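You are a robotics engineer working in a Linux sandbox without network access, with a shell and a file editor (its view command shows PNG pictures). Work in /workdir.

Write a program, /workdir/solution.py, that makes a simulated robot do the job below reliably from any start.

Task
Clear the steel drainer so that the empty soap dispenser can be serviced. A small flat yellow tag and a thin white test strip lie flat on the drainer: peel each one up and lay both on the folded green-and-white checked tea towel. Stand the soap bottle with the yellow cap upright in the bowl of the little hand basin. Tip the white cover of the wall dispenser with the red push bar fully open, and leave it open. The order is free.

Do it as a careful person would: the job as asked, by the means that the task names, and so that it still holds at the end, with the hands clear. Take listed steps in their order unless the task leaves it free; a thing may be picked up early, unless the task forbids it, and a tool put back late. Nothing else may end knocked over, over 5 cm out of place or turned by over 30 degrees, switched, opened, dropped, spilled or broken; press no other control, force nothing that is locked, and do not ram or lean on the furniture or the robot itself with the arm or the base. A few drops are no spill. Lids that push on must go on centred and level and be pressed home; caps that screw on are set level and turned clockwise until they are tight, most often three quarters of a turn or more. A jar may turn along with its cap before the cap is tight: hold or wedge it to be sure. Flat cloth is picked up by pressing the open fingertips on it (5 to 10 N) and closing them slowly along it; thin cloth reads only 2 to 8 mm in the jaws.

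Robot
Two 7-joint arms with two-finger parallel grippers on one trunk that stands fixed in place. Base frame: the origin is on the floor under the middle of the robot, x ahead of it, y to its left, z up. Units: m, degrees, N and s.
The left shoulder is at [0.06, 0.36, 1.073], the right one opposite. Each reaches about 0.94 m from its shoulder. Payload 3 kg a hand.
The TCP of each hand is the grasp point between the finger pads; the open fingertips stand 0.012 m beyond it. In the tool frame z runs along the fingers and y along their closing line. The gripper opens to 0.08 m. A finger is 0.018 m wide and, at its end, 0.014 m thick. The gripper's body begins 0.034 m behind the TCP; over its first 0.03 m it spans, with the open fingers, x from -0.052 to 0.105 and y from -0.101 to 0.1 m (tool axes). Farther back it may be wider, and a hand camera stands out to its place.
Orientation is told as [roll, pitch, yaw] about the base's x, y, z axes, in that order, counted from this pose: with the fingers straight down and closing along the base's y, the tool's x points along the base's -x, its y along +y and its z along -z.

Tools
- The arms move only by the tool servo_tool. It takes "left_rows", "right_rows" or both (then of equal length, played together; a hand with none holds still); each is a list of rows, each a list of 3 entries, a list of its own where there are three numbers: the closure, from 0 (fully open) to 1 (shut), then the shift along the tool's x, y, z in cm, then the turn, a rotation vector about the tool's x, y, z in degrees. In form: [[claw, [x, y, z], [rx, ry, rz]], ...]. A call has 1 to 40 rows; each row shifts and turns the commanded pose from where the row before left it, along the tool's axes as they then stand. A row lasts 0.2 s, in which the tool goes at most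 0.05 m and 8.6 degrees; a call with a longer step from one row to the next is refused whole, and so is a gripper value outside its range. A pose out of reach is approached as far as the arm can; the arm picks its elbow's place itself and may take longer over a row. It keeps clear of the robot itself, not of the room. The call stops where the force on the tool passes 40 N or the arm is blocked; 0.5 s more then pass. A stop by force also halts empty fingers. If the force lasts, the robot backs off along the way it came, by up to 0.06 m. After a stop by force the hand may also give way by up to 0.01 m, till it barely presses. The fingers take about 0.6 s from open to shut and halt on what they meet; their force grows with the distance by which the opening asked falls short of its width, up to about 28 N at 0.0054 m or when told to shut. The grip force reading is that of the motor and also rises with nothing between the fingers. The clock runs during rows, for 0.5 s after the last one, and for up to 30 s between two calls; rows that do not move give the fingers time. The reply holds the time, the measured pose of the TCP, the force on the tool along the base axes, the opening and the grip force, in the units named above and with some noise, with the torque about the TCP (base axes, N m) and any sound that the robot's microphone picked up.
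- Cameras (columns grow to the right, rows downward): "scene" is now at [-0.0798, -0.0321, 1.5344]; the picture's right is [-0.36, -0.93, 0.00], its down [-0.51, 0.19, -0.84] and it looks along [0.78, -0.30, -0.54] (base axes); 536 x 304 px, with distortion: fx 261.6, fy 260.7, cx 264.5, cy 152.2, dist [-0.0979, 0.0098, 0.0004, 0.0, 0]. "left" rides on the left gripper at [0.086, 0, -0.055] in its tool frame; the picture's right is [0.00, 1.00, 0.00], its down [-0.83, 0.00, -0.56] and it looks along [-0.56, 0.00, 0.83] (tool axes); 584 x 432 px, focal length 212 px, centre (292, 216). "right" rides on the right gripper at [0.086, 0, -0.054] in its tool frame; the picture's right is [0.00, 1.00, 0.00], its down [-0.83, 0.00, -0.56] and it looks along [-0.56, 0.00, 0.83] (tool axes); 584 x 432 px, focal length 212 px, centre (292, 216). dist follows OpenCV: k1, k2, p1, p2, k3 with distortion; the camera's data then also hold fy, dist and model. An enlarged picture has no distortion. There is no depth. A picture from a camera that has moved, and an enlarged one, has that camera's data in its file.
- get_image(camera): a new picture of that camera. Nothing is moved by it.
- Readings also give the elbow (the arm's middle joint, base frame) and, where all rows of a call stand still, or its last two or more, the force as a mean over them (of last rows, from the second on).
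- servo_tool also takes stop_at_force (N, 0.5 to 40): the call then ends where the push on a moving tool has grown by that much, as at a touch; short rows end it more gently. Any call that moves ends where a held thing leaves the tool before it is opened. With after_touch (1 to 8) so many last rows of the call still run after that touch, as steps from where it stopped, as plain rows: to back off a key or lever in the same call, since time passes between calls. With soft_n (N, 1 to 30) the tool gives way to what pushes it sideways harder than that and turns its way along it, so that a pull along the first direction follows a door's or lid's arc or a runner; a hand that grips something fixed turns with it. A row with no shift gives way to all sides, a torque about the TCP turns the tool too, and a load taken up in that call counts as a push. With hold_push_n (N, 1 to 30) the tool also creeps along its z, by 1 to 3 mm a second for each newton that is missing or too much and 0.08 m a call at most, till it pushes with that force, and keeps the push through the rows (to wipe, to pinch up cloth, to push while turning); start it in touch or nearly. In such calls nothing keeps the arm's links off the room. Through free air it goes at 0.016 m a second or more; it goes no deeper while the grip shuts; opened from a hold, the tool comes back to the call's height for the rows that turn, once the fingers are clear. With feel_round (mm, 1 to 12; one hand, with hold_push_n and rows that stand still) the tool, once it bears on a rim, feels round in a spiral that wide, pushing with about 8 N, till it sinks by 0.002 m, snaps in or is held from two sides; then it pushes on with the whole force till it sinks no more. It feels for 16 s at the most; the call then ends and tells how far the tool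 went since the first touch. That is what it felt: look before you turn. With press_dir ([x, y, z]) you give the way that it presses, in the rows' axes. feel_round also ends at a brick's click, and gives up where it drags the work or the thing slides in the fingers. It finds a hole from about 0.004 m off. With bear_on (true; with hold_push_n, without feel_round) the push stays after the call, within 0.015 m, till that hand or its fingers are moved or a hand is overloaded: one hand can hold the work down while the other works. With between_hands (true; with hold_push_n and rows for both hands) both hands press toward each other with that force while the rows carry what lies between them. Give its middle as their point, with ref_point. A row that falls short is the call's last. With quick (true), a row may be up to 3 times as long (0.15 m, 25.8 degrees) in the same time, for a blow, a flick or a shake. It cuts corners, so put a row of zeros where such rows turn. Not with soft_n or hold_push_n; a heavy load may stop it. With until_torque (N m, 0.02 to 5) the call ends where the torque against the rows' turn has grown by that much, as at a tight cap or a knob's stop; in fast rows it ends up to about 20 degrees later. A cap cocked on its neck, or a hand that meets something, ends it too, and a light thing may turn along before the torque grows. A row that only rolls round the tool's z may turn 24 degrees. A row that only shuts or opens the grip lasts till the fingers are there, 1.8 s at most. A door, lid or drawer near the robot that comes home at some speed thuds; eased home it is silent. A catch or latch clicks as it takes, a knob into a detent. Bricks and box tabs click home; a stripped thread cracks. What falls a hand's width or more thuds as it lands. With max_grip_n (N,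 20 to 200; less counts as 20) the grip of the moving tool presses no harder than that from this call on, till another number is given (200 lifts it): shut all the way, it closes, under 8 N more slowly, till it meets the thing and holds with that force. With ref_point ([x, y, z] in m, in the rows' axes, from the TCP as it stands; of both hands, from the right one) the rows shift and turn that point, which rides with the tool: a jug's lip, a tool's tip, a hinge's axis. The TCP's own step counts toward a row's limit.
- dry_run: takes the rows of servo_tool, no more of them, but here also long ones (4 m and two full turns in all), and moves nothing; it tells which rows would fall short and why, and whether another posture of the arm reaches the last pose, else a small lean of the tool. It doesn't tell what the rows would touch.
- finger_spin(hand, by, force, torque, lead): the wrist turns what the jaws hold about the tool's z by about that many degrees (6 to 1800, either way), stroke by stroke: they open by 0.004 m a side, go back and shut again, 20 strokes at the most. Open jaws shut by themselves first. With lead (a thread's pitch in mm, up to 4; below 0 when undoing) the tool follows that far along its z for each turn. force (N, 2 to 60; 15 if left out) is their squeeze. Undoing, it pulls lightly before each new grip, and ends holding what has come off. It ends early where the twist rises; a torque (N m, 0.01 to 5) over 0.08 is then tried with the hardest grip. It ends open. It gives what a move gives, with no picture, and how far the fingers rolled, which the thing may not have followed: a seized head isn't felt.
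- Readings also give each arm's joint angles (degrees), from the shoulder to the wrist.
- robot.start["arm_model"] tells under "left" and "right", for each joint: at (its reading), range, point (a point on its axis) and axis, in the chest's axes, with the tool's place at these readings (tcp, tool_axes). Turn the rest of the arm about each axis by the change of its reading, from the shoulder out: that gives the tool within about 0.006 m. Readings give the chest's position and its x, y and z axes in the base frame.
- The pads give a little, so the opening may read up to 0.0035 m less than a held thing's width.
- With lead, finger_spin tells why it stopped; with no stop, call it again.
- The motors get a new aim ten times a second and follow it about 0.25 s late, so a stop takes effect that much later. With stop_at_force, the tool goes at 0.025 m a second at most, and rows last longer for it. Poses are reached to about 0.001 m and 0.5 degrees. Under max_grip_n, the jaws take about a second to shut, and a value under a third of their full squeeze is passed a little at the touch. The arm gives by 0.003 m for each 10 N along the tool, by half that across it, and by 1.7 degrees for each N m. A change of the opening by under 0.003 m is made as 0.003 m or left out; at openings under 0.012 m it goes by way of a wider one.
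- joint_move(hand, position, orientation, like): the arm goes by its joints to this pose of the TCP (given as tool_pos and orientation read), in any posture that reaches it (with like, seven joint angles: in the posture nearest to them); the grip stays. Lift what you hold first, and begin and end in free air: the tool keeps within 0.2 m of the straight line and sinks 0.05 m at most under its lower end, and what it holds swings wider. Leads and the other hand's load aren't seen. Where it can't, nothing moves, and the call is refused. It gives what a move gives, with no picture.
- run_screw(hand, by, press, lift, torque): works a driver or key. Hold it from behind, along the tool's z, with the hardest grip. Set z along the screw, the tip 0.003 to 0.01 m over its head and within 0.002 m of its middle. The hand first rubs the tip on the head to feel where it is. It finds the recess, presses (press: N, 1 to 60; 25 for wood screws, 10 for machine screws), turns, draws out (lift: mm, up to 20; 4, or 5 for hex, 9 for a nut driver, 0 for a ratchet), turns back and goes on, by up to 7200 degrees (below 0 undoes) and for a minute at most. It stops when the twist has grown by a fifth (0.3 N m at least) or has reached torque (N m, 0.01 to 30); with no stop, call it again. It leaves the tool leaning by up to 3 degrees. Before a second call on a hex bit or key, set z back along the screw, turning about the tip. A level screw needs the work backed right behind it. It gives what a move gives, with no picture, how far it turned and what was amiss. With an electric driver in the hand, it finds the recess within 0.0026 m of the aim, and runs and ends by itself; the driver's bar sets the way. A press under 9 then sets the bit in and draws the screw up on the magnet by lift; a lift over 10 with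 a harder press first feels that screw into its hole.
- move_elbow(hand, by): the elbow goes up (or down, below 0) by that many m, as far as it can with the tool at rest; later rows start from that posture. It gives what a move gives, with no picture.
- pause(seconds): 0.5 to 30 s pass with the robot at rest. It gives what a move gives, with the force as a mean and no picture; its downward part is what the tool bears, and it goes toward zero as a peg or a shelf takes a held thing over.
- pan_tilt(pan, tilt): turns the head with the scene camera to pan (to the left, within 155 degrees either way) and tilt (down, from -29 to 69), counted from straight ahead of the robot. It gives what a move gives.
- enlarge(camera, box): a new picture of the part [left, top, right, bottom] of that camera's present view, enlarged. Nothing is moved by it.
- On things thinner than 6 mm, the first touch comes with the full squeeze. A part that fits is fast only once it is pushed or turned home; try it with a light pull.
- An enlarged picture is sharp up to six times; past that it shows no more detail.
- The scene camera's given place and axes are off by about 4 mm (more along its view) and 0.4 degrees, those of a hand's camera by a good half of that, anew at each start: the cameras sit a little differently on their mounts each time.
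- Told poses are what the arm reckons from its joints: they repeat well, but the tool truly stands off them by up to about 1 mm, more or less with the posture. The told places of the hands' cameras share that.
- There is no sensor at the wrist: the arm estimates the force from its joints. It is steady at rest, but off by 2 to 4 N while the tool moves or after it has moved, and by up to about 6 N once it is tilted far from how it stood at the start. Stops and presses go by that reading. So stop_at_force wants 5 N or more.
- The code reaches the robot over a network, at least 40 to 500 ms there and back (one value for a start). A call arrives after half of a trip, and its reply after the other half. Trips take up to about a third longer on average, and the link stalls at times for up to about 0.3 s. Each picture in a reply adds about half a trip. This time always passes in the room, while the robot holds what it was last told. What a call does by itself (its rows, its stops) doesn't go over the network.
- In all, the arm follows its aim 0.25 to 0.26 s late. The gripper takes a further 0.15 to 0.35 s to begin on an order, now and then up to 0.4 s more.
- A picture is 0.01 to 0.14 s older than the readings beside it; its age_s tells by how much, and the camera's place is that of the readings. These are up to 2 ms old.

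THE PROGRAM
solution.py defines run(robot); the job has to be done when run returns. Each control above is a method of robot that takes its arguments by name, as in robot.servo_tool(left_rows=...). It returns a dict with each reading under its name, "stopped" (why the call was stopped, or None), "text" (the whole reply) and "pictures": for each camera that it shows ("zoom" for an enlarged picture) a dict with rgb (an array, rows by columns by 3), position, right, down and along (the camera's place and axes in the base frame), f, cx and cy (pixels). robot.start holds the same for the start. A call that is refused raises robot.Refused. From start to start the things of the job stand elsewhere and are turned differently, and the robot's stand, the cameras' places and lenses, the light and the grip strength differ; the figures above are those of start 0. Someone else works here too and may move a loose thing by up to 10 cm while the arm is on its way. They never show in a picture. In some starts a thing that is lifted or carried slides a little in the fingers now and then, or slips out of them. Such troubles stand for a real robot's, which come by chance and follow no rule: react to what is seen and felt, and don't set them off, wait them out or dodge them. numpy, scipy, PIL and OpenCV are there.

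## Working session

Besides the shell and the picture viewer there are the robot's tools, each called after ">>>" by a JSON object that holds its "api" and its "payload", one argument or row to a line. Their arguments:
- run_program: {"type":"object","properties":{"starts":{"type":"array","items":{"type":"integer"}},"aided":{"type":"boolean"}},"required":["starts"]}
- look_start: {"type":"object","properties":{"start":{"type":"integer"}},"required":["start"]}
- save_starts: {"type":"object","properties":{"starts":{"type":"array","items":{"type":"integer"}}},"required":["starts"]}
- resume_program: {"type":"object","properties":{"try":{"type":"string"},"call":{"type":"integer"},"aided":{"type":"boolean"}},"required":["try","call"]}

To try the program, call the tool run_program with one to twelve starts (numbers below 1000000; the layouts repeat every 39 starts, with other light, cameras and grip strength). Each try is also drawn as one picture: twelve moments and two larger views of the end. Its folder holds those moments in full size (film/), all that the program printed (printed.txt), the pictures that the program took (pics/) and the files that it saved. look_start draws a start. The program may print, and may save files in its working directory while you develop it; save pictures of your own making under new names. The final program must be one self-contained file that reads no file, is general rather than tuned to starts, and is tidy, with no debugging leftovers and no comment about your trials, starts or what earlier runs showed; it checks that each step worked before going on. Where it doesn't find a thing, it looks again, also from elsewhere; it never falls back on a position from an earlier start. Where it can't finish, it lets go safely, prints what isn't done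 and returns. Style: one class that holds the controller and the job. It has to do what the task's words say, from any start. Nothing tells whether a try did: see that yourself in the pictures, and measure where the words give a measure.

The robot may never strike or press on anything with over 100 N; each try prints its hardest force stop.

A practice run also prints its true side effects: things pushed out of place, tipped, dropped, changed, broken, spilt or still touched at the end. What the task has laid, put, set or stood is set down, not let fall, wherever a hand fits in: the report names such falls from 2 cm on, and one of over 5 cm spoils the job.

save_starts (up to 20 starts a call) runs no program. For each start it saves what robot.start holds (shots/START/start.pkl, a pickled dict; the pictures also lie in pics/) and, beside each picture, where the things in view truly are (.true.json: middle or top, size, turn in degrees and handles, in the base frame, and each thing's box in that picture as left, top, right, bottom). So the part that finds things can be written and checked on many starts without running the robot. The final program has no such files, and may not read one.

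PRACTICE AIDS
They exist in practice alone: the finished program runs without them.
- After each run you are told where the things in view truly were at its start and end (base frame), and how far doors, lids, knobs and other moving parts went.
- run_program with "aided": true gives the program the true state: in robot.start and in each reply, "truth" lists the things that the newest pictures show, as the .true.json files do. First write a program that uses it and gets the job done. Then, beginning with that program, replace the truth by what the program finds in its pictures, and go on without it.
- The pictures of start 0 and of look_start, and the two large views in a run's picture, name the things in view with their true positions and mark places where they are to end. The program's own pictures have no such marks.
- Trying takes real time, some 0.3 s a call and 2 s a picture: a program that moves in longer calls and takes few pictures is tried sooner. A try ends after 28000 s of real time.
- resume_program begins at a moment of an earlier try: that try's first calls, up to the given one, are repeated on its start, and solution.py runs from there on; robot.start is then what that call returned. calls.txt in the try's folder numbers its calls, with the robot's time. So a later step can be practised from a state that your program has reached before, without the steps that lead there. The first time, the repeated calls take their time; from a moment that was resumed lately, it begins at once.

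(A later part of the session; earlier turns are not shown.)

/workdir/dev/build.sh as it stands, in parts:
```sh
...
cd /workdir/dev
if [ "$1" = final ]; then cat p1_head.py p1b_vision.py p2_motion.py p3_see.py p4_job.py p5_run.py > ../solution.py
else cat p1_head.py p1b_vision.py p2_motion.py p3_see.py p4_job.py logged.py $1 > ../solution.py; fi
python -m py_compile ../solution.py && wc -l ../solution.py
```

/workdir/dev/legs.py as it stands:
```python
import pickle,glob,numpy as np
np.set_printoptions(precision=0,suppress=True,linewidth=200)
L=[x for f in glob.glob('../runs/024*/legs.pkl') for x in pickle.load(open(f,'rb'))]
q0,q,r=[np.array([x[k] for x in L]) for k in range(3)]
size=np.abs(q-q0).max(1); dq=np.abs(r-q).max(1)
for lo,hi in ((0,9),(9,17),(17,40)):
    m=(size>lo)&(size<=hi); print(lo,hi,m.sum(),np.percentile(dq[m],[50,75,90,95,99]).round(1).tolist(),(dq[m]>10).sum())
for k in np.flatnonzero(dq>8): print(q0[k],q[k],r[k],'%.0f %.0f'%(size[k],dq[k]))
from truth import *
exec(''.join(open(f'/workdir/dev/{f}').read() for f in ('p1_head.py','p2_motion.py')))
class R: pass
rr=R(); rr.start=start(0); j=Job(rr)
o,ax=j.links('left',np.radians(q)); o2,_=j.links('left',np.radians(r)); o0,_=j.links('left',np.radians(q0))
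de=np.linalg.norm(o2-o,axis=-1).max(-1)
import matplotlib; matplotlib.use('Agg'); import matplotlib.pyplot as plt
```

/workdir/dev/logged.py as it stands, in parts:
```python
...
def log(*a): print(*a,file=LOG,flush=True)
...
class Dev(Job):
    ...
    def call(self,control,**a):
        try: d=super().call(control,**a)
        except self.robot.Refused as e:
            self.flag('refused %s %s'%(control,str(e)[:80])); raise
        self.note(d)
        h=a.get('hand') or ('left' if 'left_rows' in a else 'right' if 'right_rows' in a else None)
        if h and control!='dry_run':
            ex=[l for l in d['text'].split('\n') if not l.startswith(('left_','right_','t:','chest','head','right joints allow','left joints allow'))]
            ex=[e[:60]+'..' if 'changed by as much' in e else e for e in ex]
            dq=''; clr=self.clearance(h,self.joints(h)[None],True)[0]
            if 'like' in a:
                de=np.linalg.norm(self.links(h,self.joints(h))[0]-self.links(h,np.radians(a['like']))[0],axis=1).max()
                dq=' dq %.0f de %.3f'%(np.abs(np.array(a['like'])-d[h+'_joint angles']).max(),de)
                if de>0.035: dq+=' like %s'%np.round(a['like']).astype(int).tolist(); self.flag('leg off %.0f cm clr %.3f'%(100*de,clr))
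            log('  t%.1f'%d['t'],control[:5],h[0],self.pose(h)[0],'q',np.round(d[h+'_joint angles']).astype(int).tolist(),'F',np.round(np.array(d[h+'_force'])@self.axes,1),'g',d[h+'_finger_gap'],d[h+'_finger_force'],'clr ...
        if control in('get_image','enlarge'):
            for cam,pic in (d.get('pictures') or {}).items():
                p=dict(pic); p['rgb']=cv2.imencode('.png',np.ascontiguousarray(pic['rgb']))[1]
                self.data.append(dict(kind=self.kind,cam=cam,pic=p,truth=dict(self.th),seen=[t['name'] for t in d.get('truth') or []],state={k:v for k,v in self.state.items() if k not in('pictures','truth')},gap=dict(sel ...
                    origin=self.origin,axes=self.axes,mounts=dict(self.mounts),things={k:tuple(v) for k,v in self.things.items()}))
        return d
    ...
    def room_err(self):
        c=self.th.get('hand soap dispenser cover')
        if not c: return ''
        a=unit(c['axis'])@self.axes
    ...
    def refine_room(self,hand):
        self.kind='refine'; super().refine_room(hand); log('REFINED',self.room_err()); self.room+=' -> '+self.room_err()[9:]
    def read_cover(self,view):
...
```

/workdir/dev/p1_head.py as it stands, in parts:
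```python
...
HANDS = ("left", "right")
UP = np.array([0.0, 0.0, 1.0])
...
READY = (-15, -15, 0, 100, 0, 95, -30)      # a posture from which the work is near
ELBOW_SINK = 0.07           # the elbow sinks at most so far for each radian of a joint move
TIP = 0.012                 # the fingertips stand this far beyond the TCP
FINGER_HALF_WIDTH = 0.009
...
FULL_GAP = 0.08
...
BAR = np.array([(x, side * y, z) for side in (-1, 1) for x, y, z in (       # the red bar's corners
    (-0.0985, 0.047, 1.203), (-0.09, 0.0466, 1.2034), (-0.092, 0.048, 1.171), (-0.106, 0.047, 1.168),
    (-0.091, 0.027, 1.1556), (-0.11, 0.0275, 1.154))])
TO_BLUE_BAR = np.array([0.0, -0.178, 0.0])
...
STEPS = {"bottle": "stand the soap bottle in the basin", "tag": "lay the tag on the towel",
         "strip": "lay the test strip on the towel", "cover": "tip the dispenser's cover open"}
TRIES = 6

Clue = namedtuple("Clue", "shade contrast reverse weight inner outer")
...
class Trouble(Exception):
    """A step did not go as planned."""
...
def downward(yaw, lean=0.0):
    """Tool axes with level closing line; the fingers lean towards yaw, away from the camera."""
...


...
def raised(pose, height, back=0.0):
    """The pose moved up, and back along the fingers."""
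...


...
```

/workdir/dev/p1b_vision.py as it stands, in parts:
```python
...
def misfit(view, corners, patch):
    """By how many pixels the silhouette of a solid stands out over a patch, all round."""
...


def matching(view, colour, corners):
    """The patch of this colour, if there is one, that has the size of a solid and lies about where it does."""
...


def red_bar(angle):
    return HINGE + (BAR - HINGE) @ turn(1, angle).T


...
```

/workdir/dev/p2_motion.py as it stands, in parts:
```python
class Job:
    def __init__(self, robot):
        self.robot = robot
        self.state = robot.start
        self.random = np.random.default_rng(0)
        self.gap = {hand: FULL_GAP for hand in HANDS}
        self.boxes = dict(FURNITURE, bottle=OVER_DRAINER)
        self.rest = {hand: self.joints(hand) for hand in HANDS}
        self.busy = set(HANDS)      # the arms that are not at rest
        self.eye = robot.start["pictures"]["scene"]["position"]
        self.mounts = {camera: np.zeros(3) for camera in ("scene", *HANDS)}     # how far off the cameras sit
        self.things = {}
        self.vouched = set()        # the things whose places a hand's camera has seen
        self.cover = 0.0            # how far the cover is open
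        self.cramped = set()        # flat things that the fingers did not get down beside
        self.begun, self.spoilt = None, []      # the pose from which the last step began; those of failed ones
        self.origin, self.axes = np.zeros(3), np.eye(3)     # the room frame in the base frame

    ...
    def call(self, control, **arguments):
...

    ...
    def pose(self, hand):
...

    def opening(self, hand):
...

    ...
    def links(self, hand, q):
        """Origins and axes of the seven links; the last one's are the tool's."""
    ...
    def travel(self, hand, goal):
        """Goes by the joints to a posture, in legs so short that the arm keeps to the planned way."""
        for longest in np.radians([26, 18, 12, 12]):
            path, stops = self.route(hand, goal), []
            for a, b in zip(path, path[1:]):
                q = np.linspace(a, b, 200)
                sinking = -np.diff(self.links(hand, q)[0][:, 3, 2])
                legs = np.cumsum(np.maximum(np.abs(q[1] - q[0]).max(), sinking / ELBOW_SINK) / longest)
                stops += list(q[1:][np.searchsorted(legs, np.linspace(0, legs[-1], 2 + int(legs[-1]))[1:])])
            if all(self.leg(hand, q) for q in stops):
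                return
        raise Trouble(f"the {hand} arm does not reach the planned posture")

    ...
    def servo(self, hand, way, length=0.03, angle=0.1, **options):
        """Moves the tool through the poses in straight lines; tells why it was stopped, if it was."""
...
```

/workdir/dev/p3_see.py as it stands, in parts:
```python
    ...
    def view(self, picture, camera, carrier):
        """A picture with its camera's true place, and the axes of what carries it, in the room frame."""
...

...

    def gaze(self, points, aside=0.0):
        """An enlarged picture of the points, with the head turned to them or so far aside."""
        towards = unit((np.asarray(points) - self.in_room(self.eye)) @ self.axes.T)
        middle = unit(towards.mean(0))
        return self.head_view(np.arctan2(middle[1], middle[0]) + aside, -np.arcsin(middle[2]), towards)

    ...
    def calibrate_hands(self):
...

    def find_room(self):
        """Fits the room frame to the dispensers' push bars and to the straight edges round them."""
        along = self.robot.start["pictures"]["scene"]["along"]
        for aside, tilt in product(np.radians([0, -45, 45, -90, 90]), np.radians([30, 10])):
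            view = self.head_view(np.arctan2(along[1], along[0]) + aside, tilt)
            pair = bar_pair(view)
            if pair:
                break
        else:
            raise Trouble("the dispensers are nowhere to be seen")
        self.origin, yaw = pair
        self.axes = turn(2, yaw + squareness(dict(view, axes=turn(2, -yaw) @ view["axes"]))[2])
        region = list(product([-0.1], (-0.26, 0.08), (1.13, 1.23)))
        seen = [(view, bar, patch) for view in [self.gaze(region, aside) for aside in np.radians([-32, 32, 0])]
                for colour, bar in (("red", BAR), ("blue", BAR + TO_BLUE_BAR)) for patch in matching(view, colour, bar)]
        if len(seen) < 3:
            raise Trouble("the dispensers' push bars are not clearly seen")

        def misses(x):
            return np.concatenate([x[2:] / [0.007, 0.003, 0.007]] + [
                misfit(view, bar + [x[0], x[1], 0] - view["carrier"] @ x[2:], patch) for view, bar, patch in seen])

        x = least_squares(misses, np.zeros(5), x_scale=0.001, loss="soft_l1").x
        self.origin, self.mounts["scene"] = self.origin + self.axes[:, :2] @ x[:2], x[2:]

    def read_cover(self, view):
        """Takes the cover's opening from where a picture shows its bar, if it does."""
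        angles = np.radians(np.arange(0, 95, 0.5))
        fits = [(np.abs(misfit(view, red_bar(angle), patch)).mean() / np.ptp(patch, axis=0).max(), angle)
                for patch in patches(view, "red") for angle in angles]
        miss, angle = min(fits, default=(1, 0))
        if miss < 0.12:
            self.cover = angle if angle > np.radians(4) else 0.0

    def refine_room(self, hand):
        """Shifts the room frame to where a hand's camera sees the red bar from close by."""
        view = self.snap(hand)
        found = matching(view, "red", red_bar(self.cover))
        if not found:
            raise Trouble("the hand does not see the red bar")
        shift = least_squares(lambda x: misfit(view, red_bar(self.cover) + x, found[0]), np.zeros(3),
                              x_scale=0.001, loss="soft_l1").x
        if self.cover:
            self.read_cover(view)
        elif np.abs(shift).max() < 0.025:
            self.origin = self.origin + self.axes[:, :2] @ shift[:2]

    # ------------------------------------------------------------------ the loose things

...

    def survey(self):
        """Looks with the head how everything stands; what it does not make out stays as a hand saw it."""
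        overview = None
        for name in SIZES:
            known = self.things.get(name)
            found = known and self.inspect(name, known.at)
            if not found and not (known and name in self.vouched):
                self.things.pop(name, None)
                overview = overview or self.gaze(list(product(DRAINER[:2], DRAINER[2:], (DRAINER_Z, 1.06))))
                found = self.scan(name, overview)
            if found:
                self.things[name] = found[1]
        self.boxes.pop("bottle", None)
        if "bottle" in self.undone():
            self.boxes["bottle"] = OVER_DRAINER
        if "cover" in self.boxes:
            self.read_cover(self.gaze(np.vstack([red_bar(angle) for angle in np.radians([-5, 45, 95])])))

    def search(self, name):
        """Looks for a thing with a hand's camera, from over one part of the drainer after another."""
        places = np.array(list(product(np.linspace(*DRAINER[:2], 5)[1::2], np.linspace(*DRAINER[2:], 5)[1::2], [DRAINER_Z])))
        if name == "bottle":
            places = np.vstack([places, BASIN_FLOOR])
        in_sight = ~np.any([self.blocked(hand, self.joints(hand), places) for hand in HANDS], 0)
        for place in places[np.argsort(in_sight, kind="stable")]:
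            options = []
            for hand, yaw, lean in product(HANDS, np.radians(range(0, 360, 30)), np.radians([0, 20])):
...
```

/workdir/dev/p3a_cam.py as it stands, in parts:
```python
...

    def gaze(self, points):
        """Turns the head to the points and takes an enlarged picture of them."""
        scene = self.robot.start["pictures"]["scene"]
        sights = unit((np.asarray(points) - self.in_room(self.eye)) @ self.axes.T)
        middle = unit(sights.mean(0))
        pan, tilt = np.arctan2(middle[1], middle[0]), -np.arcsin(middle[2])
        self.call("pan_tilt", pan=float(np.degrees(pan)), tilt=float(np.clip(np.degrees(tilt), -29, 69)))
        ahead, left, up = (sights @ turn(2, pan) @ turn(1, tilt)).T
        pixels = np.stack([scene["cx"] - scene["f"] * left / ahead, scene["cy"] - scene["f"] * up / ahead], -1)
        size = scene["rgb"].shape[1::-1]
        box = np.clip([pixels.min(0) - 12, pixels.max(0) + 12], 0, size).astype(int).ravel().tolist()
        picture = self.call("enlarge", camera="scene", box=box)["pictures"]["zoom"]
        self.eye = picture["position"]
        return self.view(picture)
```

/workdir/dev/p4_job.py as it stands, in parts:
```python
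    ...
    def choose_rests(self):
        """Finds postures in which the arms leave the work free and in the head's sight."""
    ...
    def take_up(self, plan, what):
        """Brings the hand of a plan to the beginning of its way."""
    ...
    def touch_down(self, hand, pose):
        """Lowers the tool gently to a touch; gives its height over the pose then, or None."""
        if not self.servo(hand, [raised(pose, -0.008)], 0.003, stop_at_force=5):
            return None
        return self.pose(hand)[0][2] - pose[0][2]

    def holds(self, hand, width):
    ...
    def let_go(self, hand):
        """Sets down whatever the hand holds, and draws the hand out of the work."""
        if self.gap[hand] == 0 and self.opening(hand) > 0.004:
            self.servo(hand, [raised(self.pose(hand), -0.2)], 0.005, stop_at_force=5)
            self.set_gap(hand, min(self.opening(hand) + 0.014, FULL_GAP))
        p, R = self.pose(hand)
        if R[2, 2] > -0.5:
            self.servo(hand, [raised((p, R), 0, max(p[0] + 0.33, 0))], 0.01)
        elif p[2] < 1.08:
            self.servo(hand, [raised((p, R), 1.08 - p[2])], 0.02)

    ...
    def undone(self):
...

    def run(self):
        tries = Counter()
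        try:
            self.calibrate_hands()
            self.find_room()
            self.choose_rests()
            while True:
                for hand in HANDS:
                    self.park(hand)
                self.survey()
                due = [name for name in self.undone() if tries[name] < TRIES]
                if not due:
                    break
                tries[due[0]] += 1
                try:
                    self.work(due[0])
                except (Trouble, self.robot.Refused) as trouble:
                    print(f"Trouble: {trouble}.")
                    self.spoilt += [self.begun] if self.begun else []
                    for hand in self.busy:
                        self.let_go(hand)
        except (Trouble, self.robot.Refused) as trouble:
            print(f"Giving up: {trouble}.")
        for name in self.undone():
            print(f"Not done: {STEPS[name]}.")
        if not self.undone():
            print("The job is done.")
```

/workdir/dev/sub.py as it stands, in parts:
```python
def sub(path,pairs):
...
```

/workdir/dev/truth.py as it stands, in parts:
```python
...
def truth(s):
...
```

```bash
cd /workdir/dev; python - <<'EOF'
import sys; sys.path.insert(0,'.')
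src=open('legs.py').read().split('import matplotlib')[0].replace("for k in np.flatnonzero(dq>8)","for k in []")
exec(src)
np.set_printoptions(precision=3)
extra=[([-16,-39,2,101,-26,118,-30],[-17,-38,2,112,-58,105,-29],[8,-39,-10,111,-68,117,-24]),([-19,-41,5,90,-26,122,-29],[-26,-36,12,106,-50,103,-30],[9,-35,-5,104,-64,118,-21]),
([0,-37,8,85,-12,124,-20],[0,-60,0,75,0,140,-30],[-48,-55,-14,73,17,146,-72]),([0,-37,8,85,-12,124,-20],[0,-57,1,76,-2,138,-29],[0,-57,1,76,-2,138,-29]),([0,-37,8,85,-12,124,-20],[0,-62,8,110,-12,124,-20],[0,-62,8,110,-12,124,-20]),([0,-37,8,85,-12,124,-20],[0,-62,8,85,-12,124,-20],[63,-48,19,78,-42,146,23])]
def z(q): 
    o,ax=j.links('left',np.radians(np.array(q,float))); return np.stack([o[...,3,2],o[...,4,2],o[...,6,2]-0.207*ax[...,6,2,2],o[...,6,2]],-1)
for a,b,c in extra: print(z(a),z(b)-z(a),z(c)-z(a))
Z0,Z,Zr=z(q0),z(q),z(r); D=Z-Z0
bad=de>0.08
print('bad'); 
for k in np.flatnonzero(bad): print(Z0[k],D[k],Zr[k]-Z0[k])
for i,n in enumerate(('elbow','wrist','flange')):
    rel=D[:,i]-np.minimum(D[:,3],0); idx=np.argsort(rel)[:22]
    print(n,[(round(rel[k],3),int(bad[k])) for k in idx])
EOF
```

```text
0 9 220 [1.0, 1.9, 3.3, 4.0, 8.0] 2
9 17 220 [1.2, 2.5, 4.6, 7.1, 16.0] 9
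17 40 220 [1.4, 2.7, 5.5, 26.4, 52.2] 15
[1.37  1.623 1.627 1.439] [ 0.002 -0.066 -0.058  0.018] [-0.001 -0.06  -0.059  0.017]
[1.365 1.679 1.697 1.511] [ 0.011 -0.099 -0.099 -0.03 ] [ 0.014 -0.086 -0.095 -0.026]
[1.375 1.691 1.704 1.505] [-0.072  0.004  0.028  0.039] [-0.055  0.012  0.026  0.037]
[1.375 1.691 1.704 1.505] [-0.06   0.014  0.035  0.043] [-0.06   0.014  0.035  0.043]
[1.375 1.691 1.704 1.505] [-0.081 -0.082 -0.082 -0.08 ] [-0.081 -0.082 -0.082 -0.08 ]
[1.375 1.691 1.704 1.505] [-0.081 -0.015  0.021  0.053] [-0.032  0.011  0.023  0.054]
bad
[1.39  1.736 1.771 1.598] [-0.093 -0.075 -0.033  0.057] [0. 0. 0. 0.]
[1.343 1.575 1.613 1.617] [-0.064  0.077  0.109  0.185] [-0.022  0.075  0.11   0.185]
[1.309 1.474 1.504 1.594] [-0.053 -0.056 -0.048 -0.03 ] [ 0.059 -0.06  -0.047 -0.029]
[1.308 1.532 1.599 1.634] [ 0.008 -0.134 -0.136 -0.031] [0. 0. 0. 0.]
[1.38  1.517 1.537 1.359] [-0.055 -0.077 -0.1    0.014] [-0.004 -0.055 -0.099  0.015]
[1.34  1.643 1.658 1.479] [-0.107 -0.05   0.006  0.092] [-0.044 -0.027  0.005  0.092]
[1.394 1.609 1.594 1.403] [-0.064  0.078  0.136  0.172] [-0.003  0.119  0.136  0.172]
[1.391 1.711 1.716 1.573] [-0.012 -0.065 -0.048  0.001] [0. 0. 0. 0.]
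[1.331 1.648 1.705 1.559] [-0.066 -0.03  -0.012  0.034] [-0.048 -0.022 -0.013  0.034]
[1.342 1.714 1.792 1.752] [-0.064 -0.064 -0.062  0.025] [0. 0. 0. 0.]
[1.342 1.714 1.792 1.752] [-0.046 -0.085 -0.097 -0.005] [0. 0. 0. 0.]
[1.368 1.693 1.76  1.678] [-0.084 -0.068 -0.049 -0.005] [-0.004 -0.063 -0.049 -0.005]
[1.371 1.644 1.729 1.686] [-0.065  0.04   0.033  0.155] [-0.041  0.049  0.033  0.154]
[1.328 1.464 1.517 1.371] [-0.069 -0.077 -0.089 -0.047] [ 0.013 -0.052 -0.088 -0.047]
[1.347 1.488 1.505 1.508] [-0.036 -0.09  -0.1   -0.103] [ 0.023 -0.074 -0.101 -0.103]
[1.375 1.635 1.679 1.53 ] [-0.098  0.008  0.045  0.225] [-0.035  0.028  0.046  0.224]
elbow [(np.float64(-0.107), 1), (np.float64(-0.098), 1), (np.float64(-0.093), 1), (np.float64(-0.079), 1), (np.float64(-0.066), 1), (np.float64(-0.065), 1), (np.float64(-0.064), 1), (np.float64(-0.064), 1), (np.float64(-0.064), 1), (np.float64(-0.059), 0), (np.float64(-0.059), 0), (np.float64(-0.056), 0), (np.float64(-0.056), 0), (np.float64(-0.055), 0), (np.float64(-0.055), 1), (np.float64(-0.054), 0), (np.float64(-0.052), 0), (np.float64(-0.052), 0), (np.float64(-0.048), 0), (np.float64(-0.048), 0), (np.float64(-0.047), 0), (np.float64(-0.046), 0)]
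wrist [(np.float64(-0.118), 0), (np.float64(-0.115), 0), (np.float64(-0.103), 1), (np.float64(-0.088), 0), (np.float64(-0.08), 1), (np.float64(-0.077), 1), (np.float64(-0.075), 1), (np.float64(-0.067), 0), (np.float64(-0.065), 1), (np.float64(-0.065), 0), (np.float64(-0.064), 1), (np.float64(-0.064), 0), (np.float64(-0.063), 0), (np.float64(-0.063), 1), (np.float64(-0.063), 0), (np.float64(-0.059), 0), (np.float64(-0.056), 0), (np.float64(-0.055), 0), (np.float64(-0.052), 0), (np.float64(-0.05), 1), (np.float64(-0.045), 0), (np.float64(-0.044), 0)]
flange [(np.float64(-0.129), 0), (np.float64(-0.121), 0), (np.float64(-0.112), 0), (np.float64(-0.105), 1), (np.float64(-0.104), 0), (np.float64(-0.1), 1), (np.float64(-0.098), 0), (np.float64(-0.098), 0), (np.float64(-0.094), 0), (np.float64(-0.093), 0), (np.float64(-0.092), 1), (np.float64(-0.084), 0), (np.float64(-0.069), 0), (np.float64(-0.067), 0), (np.float64(-0.066), 0), (np.float64(-0.066), 0), (np.float64(-0.062), 1), (np.float64(-0.062), 0), (np.float64(-0.062), 0), (np.float64(-0.061), 0), (np.float64(-0.06), 0), (np.float64(-0.053), 0)]
```

```bash
cd /workdir/dev; python - <<'EOF'
import sys; sys.path.insert(0,'.')
src=open('legs.py').read().split('import matplotlib')[0].replace("for k in np.flatnonzero(dq>8)","for k in []")
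exec(src)
np.set_printoptions(precision=3)
def z(q): 
    o,ax=j.links('left',np.radians(np.array(q,float))); return np.stack([o[...,3,2],o[...,4,2],o[...,6,2]-0.207*ax[...,6,2,2],o[...,6,2]],-1)
Z0,Z,Zr=z(q0),z(q),z(r); D=Z-Z0
rel=D[:,1]-np.minimum(D[:,3],0)
for k in np.argsort(rel)[:18]: print('%.3f'%rel[k],Z0[k],Z[k],'de %.3f'%de[k], 'res %.3f'%((Zr-Z0)[k,1]-min(D[k,3],0)))
EOF
```

```text
0 9 220 [1.0, 1.9, 3.3, 4.0, 8.0] 2
9 17 220 [1.2, 2.5, 4.6, 7.1, 16.0] 9
17 40 220 [1.4, 2.7, 5.5, 26.4, 52.2] 15
-0.118 [1.396 1.452 1.379 1.264] [1.389 1.303 1.219 1.233] de 0.001 res -0.118
-0.115 [1.383 1.543 1.499 1.349] [1.375 1.428 1.395 1.357] de 0.001 res -0.115
-0.103 [1.308 1.532 1.599 1.634] [1.315 1.398 1.463 1.604] de 0.310 res 0.031
-0.088 [1.389 1.441 1.395 1.263] [1.39  1.307 1.252 1.217] de 0.002 res -0.088
-0.080 [1.342 1.714 1.792 1.752] [1.296 1.63  1.696 1.747] de 0.373 res 0.005
-0.077 [1.38  1.517 1.537 1.359] [1.326 1.44  1.437 1.373] de 0.130 res -0.055
-0.075 [1.39  1.736 1.771 1.598] [1.297 1.661 1.738 1.655] de 0.413 res 0.000
-0.067 [1.359 1.571 1.559 1.378] [1.398 1.408 1.351 1.282] de 0.001 res -0.066
-0.065 [1.391 1.711 1.716 1.573] [1.379 1.646 1.669 1.575] de 0.132 res 0.000
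-0.065 [1.382 1.506 1.469 1.384] [1.347 1.373 1.334 1.315] de 0.004 res -0.064
-0.064 [1.342 1.714 1.792 1.752] [1.277 1.65  1.73  1.777] de 0.236 res 0.000
-0.064 [1.326 1.61  1.604 1.415] [1.293 1.443 1.407 1.311] de 0.022 res -0.057
-0.063 [1.366 1.516 1.499 1.407] [1.366 1.433 1.418 1.388] de 0.009 res -0.064
-0.063 [1.368 1.693 1.76  1.678] [1.284 1.625 1.711 1.674] de 0.133 res -0.058
-0.063 [1.355 1.557 1.534 1.334] [1.397 1.426 1.345 1.267] de 0.003 res -0.063
-0.059 [1.383 1.503 1.47  1.403] [1.396 1.439 1.403 1.399] de 0.004 res -0.057
-0.056 [1.338 1.632 1.652 1.525] [1.339 1.577 1.608 1.552] de 0.032 res -0.052
-0.055 [1.395 1.681 1.715 1.528] [1.355 1.626 1.695 1.568] de 0.005 res -0.055
```

```bash
cd /workdir/runs; cat > ../dev/slips.py <<'EOF'
import glob,re,sys
for f in sorted(glob.glob('/workdir/runs/02[12]*/printed.txt')+glob.glob('/workdir/runs/*/log.txt')):
    L=[l for l in open(f) if l.startswith('  t') or 'WORK' in l]
    for i,l in enumerate(L):
        if 'left the tool' in l:
            w=[x for x in L[:i] if 'WORK' in x][-1].split()[-1]
            g=[k for k in range(i) if re.search(r' g 0\.0\d+ [2-9]\d\.',L[k])]
            k=i
            while k-1 in g: k-=1
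            t=lambda s:float(s.split()[0][1:]); p=lambda s:re.search(r'\[(.*?)\]',s)[1]
            print(f.split('/')[-2],w,'dt %.1f'%(t(l)-t(L[k])),'from',p(L[k]),'at',p(l),re.search(r'row \d+',l)[0])
EOF
python ../dev/slips.py
```

```text
022_start17 tag dt 5.4 from -0.5483  0.516   0.9244 at -0.2325  0.5452  0.9584 row 16
022_start20 bottle dt 2.9 from -0.3513  0.4099  1.0536 at -0.311   0.2995  1.0889 row 6
022_start20 tag dt 5.0 from -0.5573  0.2429  0.9247 at -0.2901  0.438   0.9574 row 17
022_start20 strip dt 3.5 from -0.5597  0.5433  0.9272 at -0.3978  0.5615  0.9616 row 9
022_start25 tag dt 6.5 from -0.3969  0.2244  0.9243 at -0.2622  0.5789  0.9563 row 1
022_start37 tag dt 6.0 from -0.4926  0.2322  0.9273 at -0.2523  0.5798  0.9617 row 22
022_start8 tag dt 4.2 from -0.4752  0.3388  0.9239 at -0.2563  0.3597  0.9594 row 12
026_start10 tag dt 0.0 from -0.615   0.3132  0.9585 at -0.615   0.3132  0.9585 row 1
026_start20 tag dt 7.5 from -0.5617  0.2405  0.9245 at -0.1475  0.5882  0.9609 row 28
```

```bash
cd /workdir/dev; python - <<'EOF'
from sub import sub
sub('p1_head.py',[('ELBOW_SINK = 0.07           # the elbow sinks at most so far for each radian of a joint move\n',
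 'SAG = 0.07                  # for each radian of a joint move, elbow and wrist may sink so much more than the tool\n'),
('TRIES = 6\n','CAMERA = np.array([0.086, 0, -0.055])       # in the tool frame\nCAMERA_LEAN = np.radians(34)\nTRIES = 6\n')])
sub('p2_motion.py',[
('''                sinking = -np.diff(self.links(hand, q)[0][:, 3, 2])
                legs = np.cumsum(np.maximum(np.abs(q[1] - q[0]).max(), sinking / ELBOW_SINK) / longest)
''','''                elbow, wrist, tool = -np.diff(self.links(hand, q)[0][:, (3, 4, 6), 2], axis=0).T
                sag = np.maximum(elbow, wrist) - np.maximum(tool, 0)
                legs = np.cumsum(np.maximum(np.abs(q[1] - q[0]).max(), sag / SAG) / longest)
'''),
('''        self.mounts = {''','''        self.bars_axes = None       # the head's axes when it faces the dispensers
        self.mounts = {'''),
])
s=open('p1b_vision.py').read()
a=s.index('def red_bar(angle):')
s=s[:a]+'''def displacement(view, solids):
    """How far coloured solids (colour and corners) stand off their places in a picture, or None."""
    seen = [(corners, patch) for colour, corners in solids for patch in matching(view, colour, corners)]
    if not seen:
        return None
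    return least_squares(lambda x: np.concatenate([x[2:] / 0.003] + [misfit(view, corners + x, patch) for corners, patch in seen]),
                         np.zeros(3), x_scale=0.001, loss="soft_l1").x


'''+s[a:]
open('p1b_vision.py','w').write(s)
s=open('p3_see.py').read()
a=s.index('        region = list(product([-0.1]'); b=s.index('    def read_cover')
s=s[:a]+'''        view = self.gaze(list(product([-0.1], (-0.26, 0.08), (1.13, 1.23))))
        shift = displacement(view, [("red", BAR), ("blue", BAR + TO_BLUE_BAR)])
        self.bars_axes = view["carrier"]
        if shift is not None:
            self.origin = self.origin + self.axes[:, :2] @ shift[:2]
            self.mounts["scene"] = -shift[2] * UP @ self.bars_axes

    def check_room(self):
        """Has a hand look at the red bar, for the head's camera is not exact enough."""
        options = []
        for hand, yaw, lean, distance in product(HANDS, np.radians([0, -20, 20, -40, 40]), np.radians([25, 35, 45]), (0.24, 0.3)):
            R = downward(yaw, lean)
            camera = BAR.mean(0) - distance * downward(yaw, lean + CAMERA_LEAN)[:, 2]
            options.append(dict(hand=hand, way=[(camera - R @ CAMERA, R)], cost=abs(yaw) + lean + 5 * distance, gap=FULL_GAP))
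        self.refine_room(self.take_up(self.choose(options), "look at the dispenser"))

'''+s[b:]
a=s.index('        found = matching(view, "red", red_bar(self.cover))'); b=s.index('    # ------------------------------------------------------------------ the loose')
s=s[:a]+'''        if "cover" in self.boxes:
            self.read_cover(view)
            return
        shift = displacement(view, [("red", BAR)])
        if shift is None:
            raise Trouble("the hand does not see the red bar")
        shift[2] = 0
        self.origin = self.origin + self.axes @ shift
        self.mounts["scene"] = self.mounts["scene"] + shift @ self.bars_axes

'''+s[b:]
s=s.replace('''    def gaze(self, points, aside=0.0):
        """An enlarged picture of the points, with the head turned to them or so far aside."""''','''    def gaze(self, points):
        """An enlarged picture of the points, with the head turned to them."""''').replace('middle[0]) + aside, -np.arcsin','middle[0]), -np.arcsin')
open('p3_see.py','w').write(s)
s=open('p4_job.py').read()
a=s.index('    def run(self):')
s=s[:a]+'''    def attempt(self, step, *arguments):
        """Tries a step; after trouble it frees the hands, so that the step can be tried again."""
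        self.begun = None
        try:
            step(*arguments)
            return True
        except (Trouble, self.robot.Refused) as trouble:
            print(f"Trouble: {trouble}.")
            self.spoilt += [self.begun] if self.begun else []
            for hand in self.busy:
                self.let_go(hand)
            return False

    def run(self):
        tries = Counter()
        try:
            self.calibrate_hands()
            self.find_room()
            self.choose_rests()
            any(self.attempt(self.check_room) for _ in range(2))
            while True:
                for hand in HANDS:
                    self.attempt(self.park, hand)
                self.survey()
                due = [name for name in self.undone() if tries[name] < TRIES]
                if not due:
                    break
                tries[due[0]] += 1
                self.attempt(self.work, due[0])
        except (Trouble, self.robot.Refused) as trouble:
            print(f"Giving up: {trouble}.")
        for name in self.undone():
            print(f"Not done: {STEPS[name]}.")
        if not self.undone():
            print("The job is done.")
'''
open('p4_job.py','w').write(s)
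sub('p4_job.py',[
('''        if not self.servo(hand, [raised(pose, -0.008)], 0.003, stop_at_force=5):
            return None
        return self.pose(hand)[0][2] - pose[0][2]
''','''        for height, step in ((0.005, 0.003), (-0.008, 0.0015)):
            if self.servo(hand, [raised(pose, height)], step, stop_at_force=5):
                return self.pose(hand)[0][2] - pose[0][2]
        return None
'''),
('''        if self.gap[hand] == 0 and self.opening(hand) > 0.004:
''','''        self.call("pause", seconds=1)
        if self.gap[hand] == 0 and self.opening(hand) > 0.004:
'''),
('''        if R[2, 2] > -0.5:
            self.servo(hand, [raised((p, R), 0, max(p[0] + 0.33, 0))], 0.01)
        elif p[2] < 1.08:
''','''        if R[0, 2] > 0.8 and p[0] > -0.3 and abs(p[1]) < 0.05:
            self.servo(hand, [(np.append(-0.33 if "cover" in self.boxes else min(p[0], -0.22), p[1:]), R)], 0.01)
        elif p[2] < 1.08:
'''),
])
sub('logged.py',[("self.room+=' -> '+self.room_err()[9:]","self.room+=' -> '+self.room_err()[9:].split('yaw')[0]"),
("ex=[e[:60]+'..' if","ex=[e for e in ex if not e.startswith('stops so far')]; ex=[e[:60]+'..' if"),
("    def survey(self):","""    def touch_down(self,hand,pose):
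        r=super().touch_down(hand,pose); log('TOUCH',r); return r
    def choose(self,options,*a,**k):
        t0=time.time(); r=super().choose(options,*a,**k)
        log('PLAN',None if r is None else '%s cost %.2f room %.3f play %.0f'%(r['hand'],r['cost'],r['room'],np.degrees(r['play'])),'%.1fs'%(time.time()-t0)); return r
    def survey(self):""")])
EOF
./build.sh; grep -h "stops so far" ../runs/026_start2/log.txt | head -2 | cut -c100-400
```

```text
1365 ../solution.py
0257 0.1 clr 0.044 stops so far: 1, the hardest at 40 N stopped in row 9 (left hand): the force on the tool passed its limit at 40 N (the readings are from after the stop); the commanded pose is now the measured one
0088 40.7 clr 0.044 stops so far: 1, the hardest at 40 N
```

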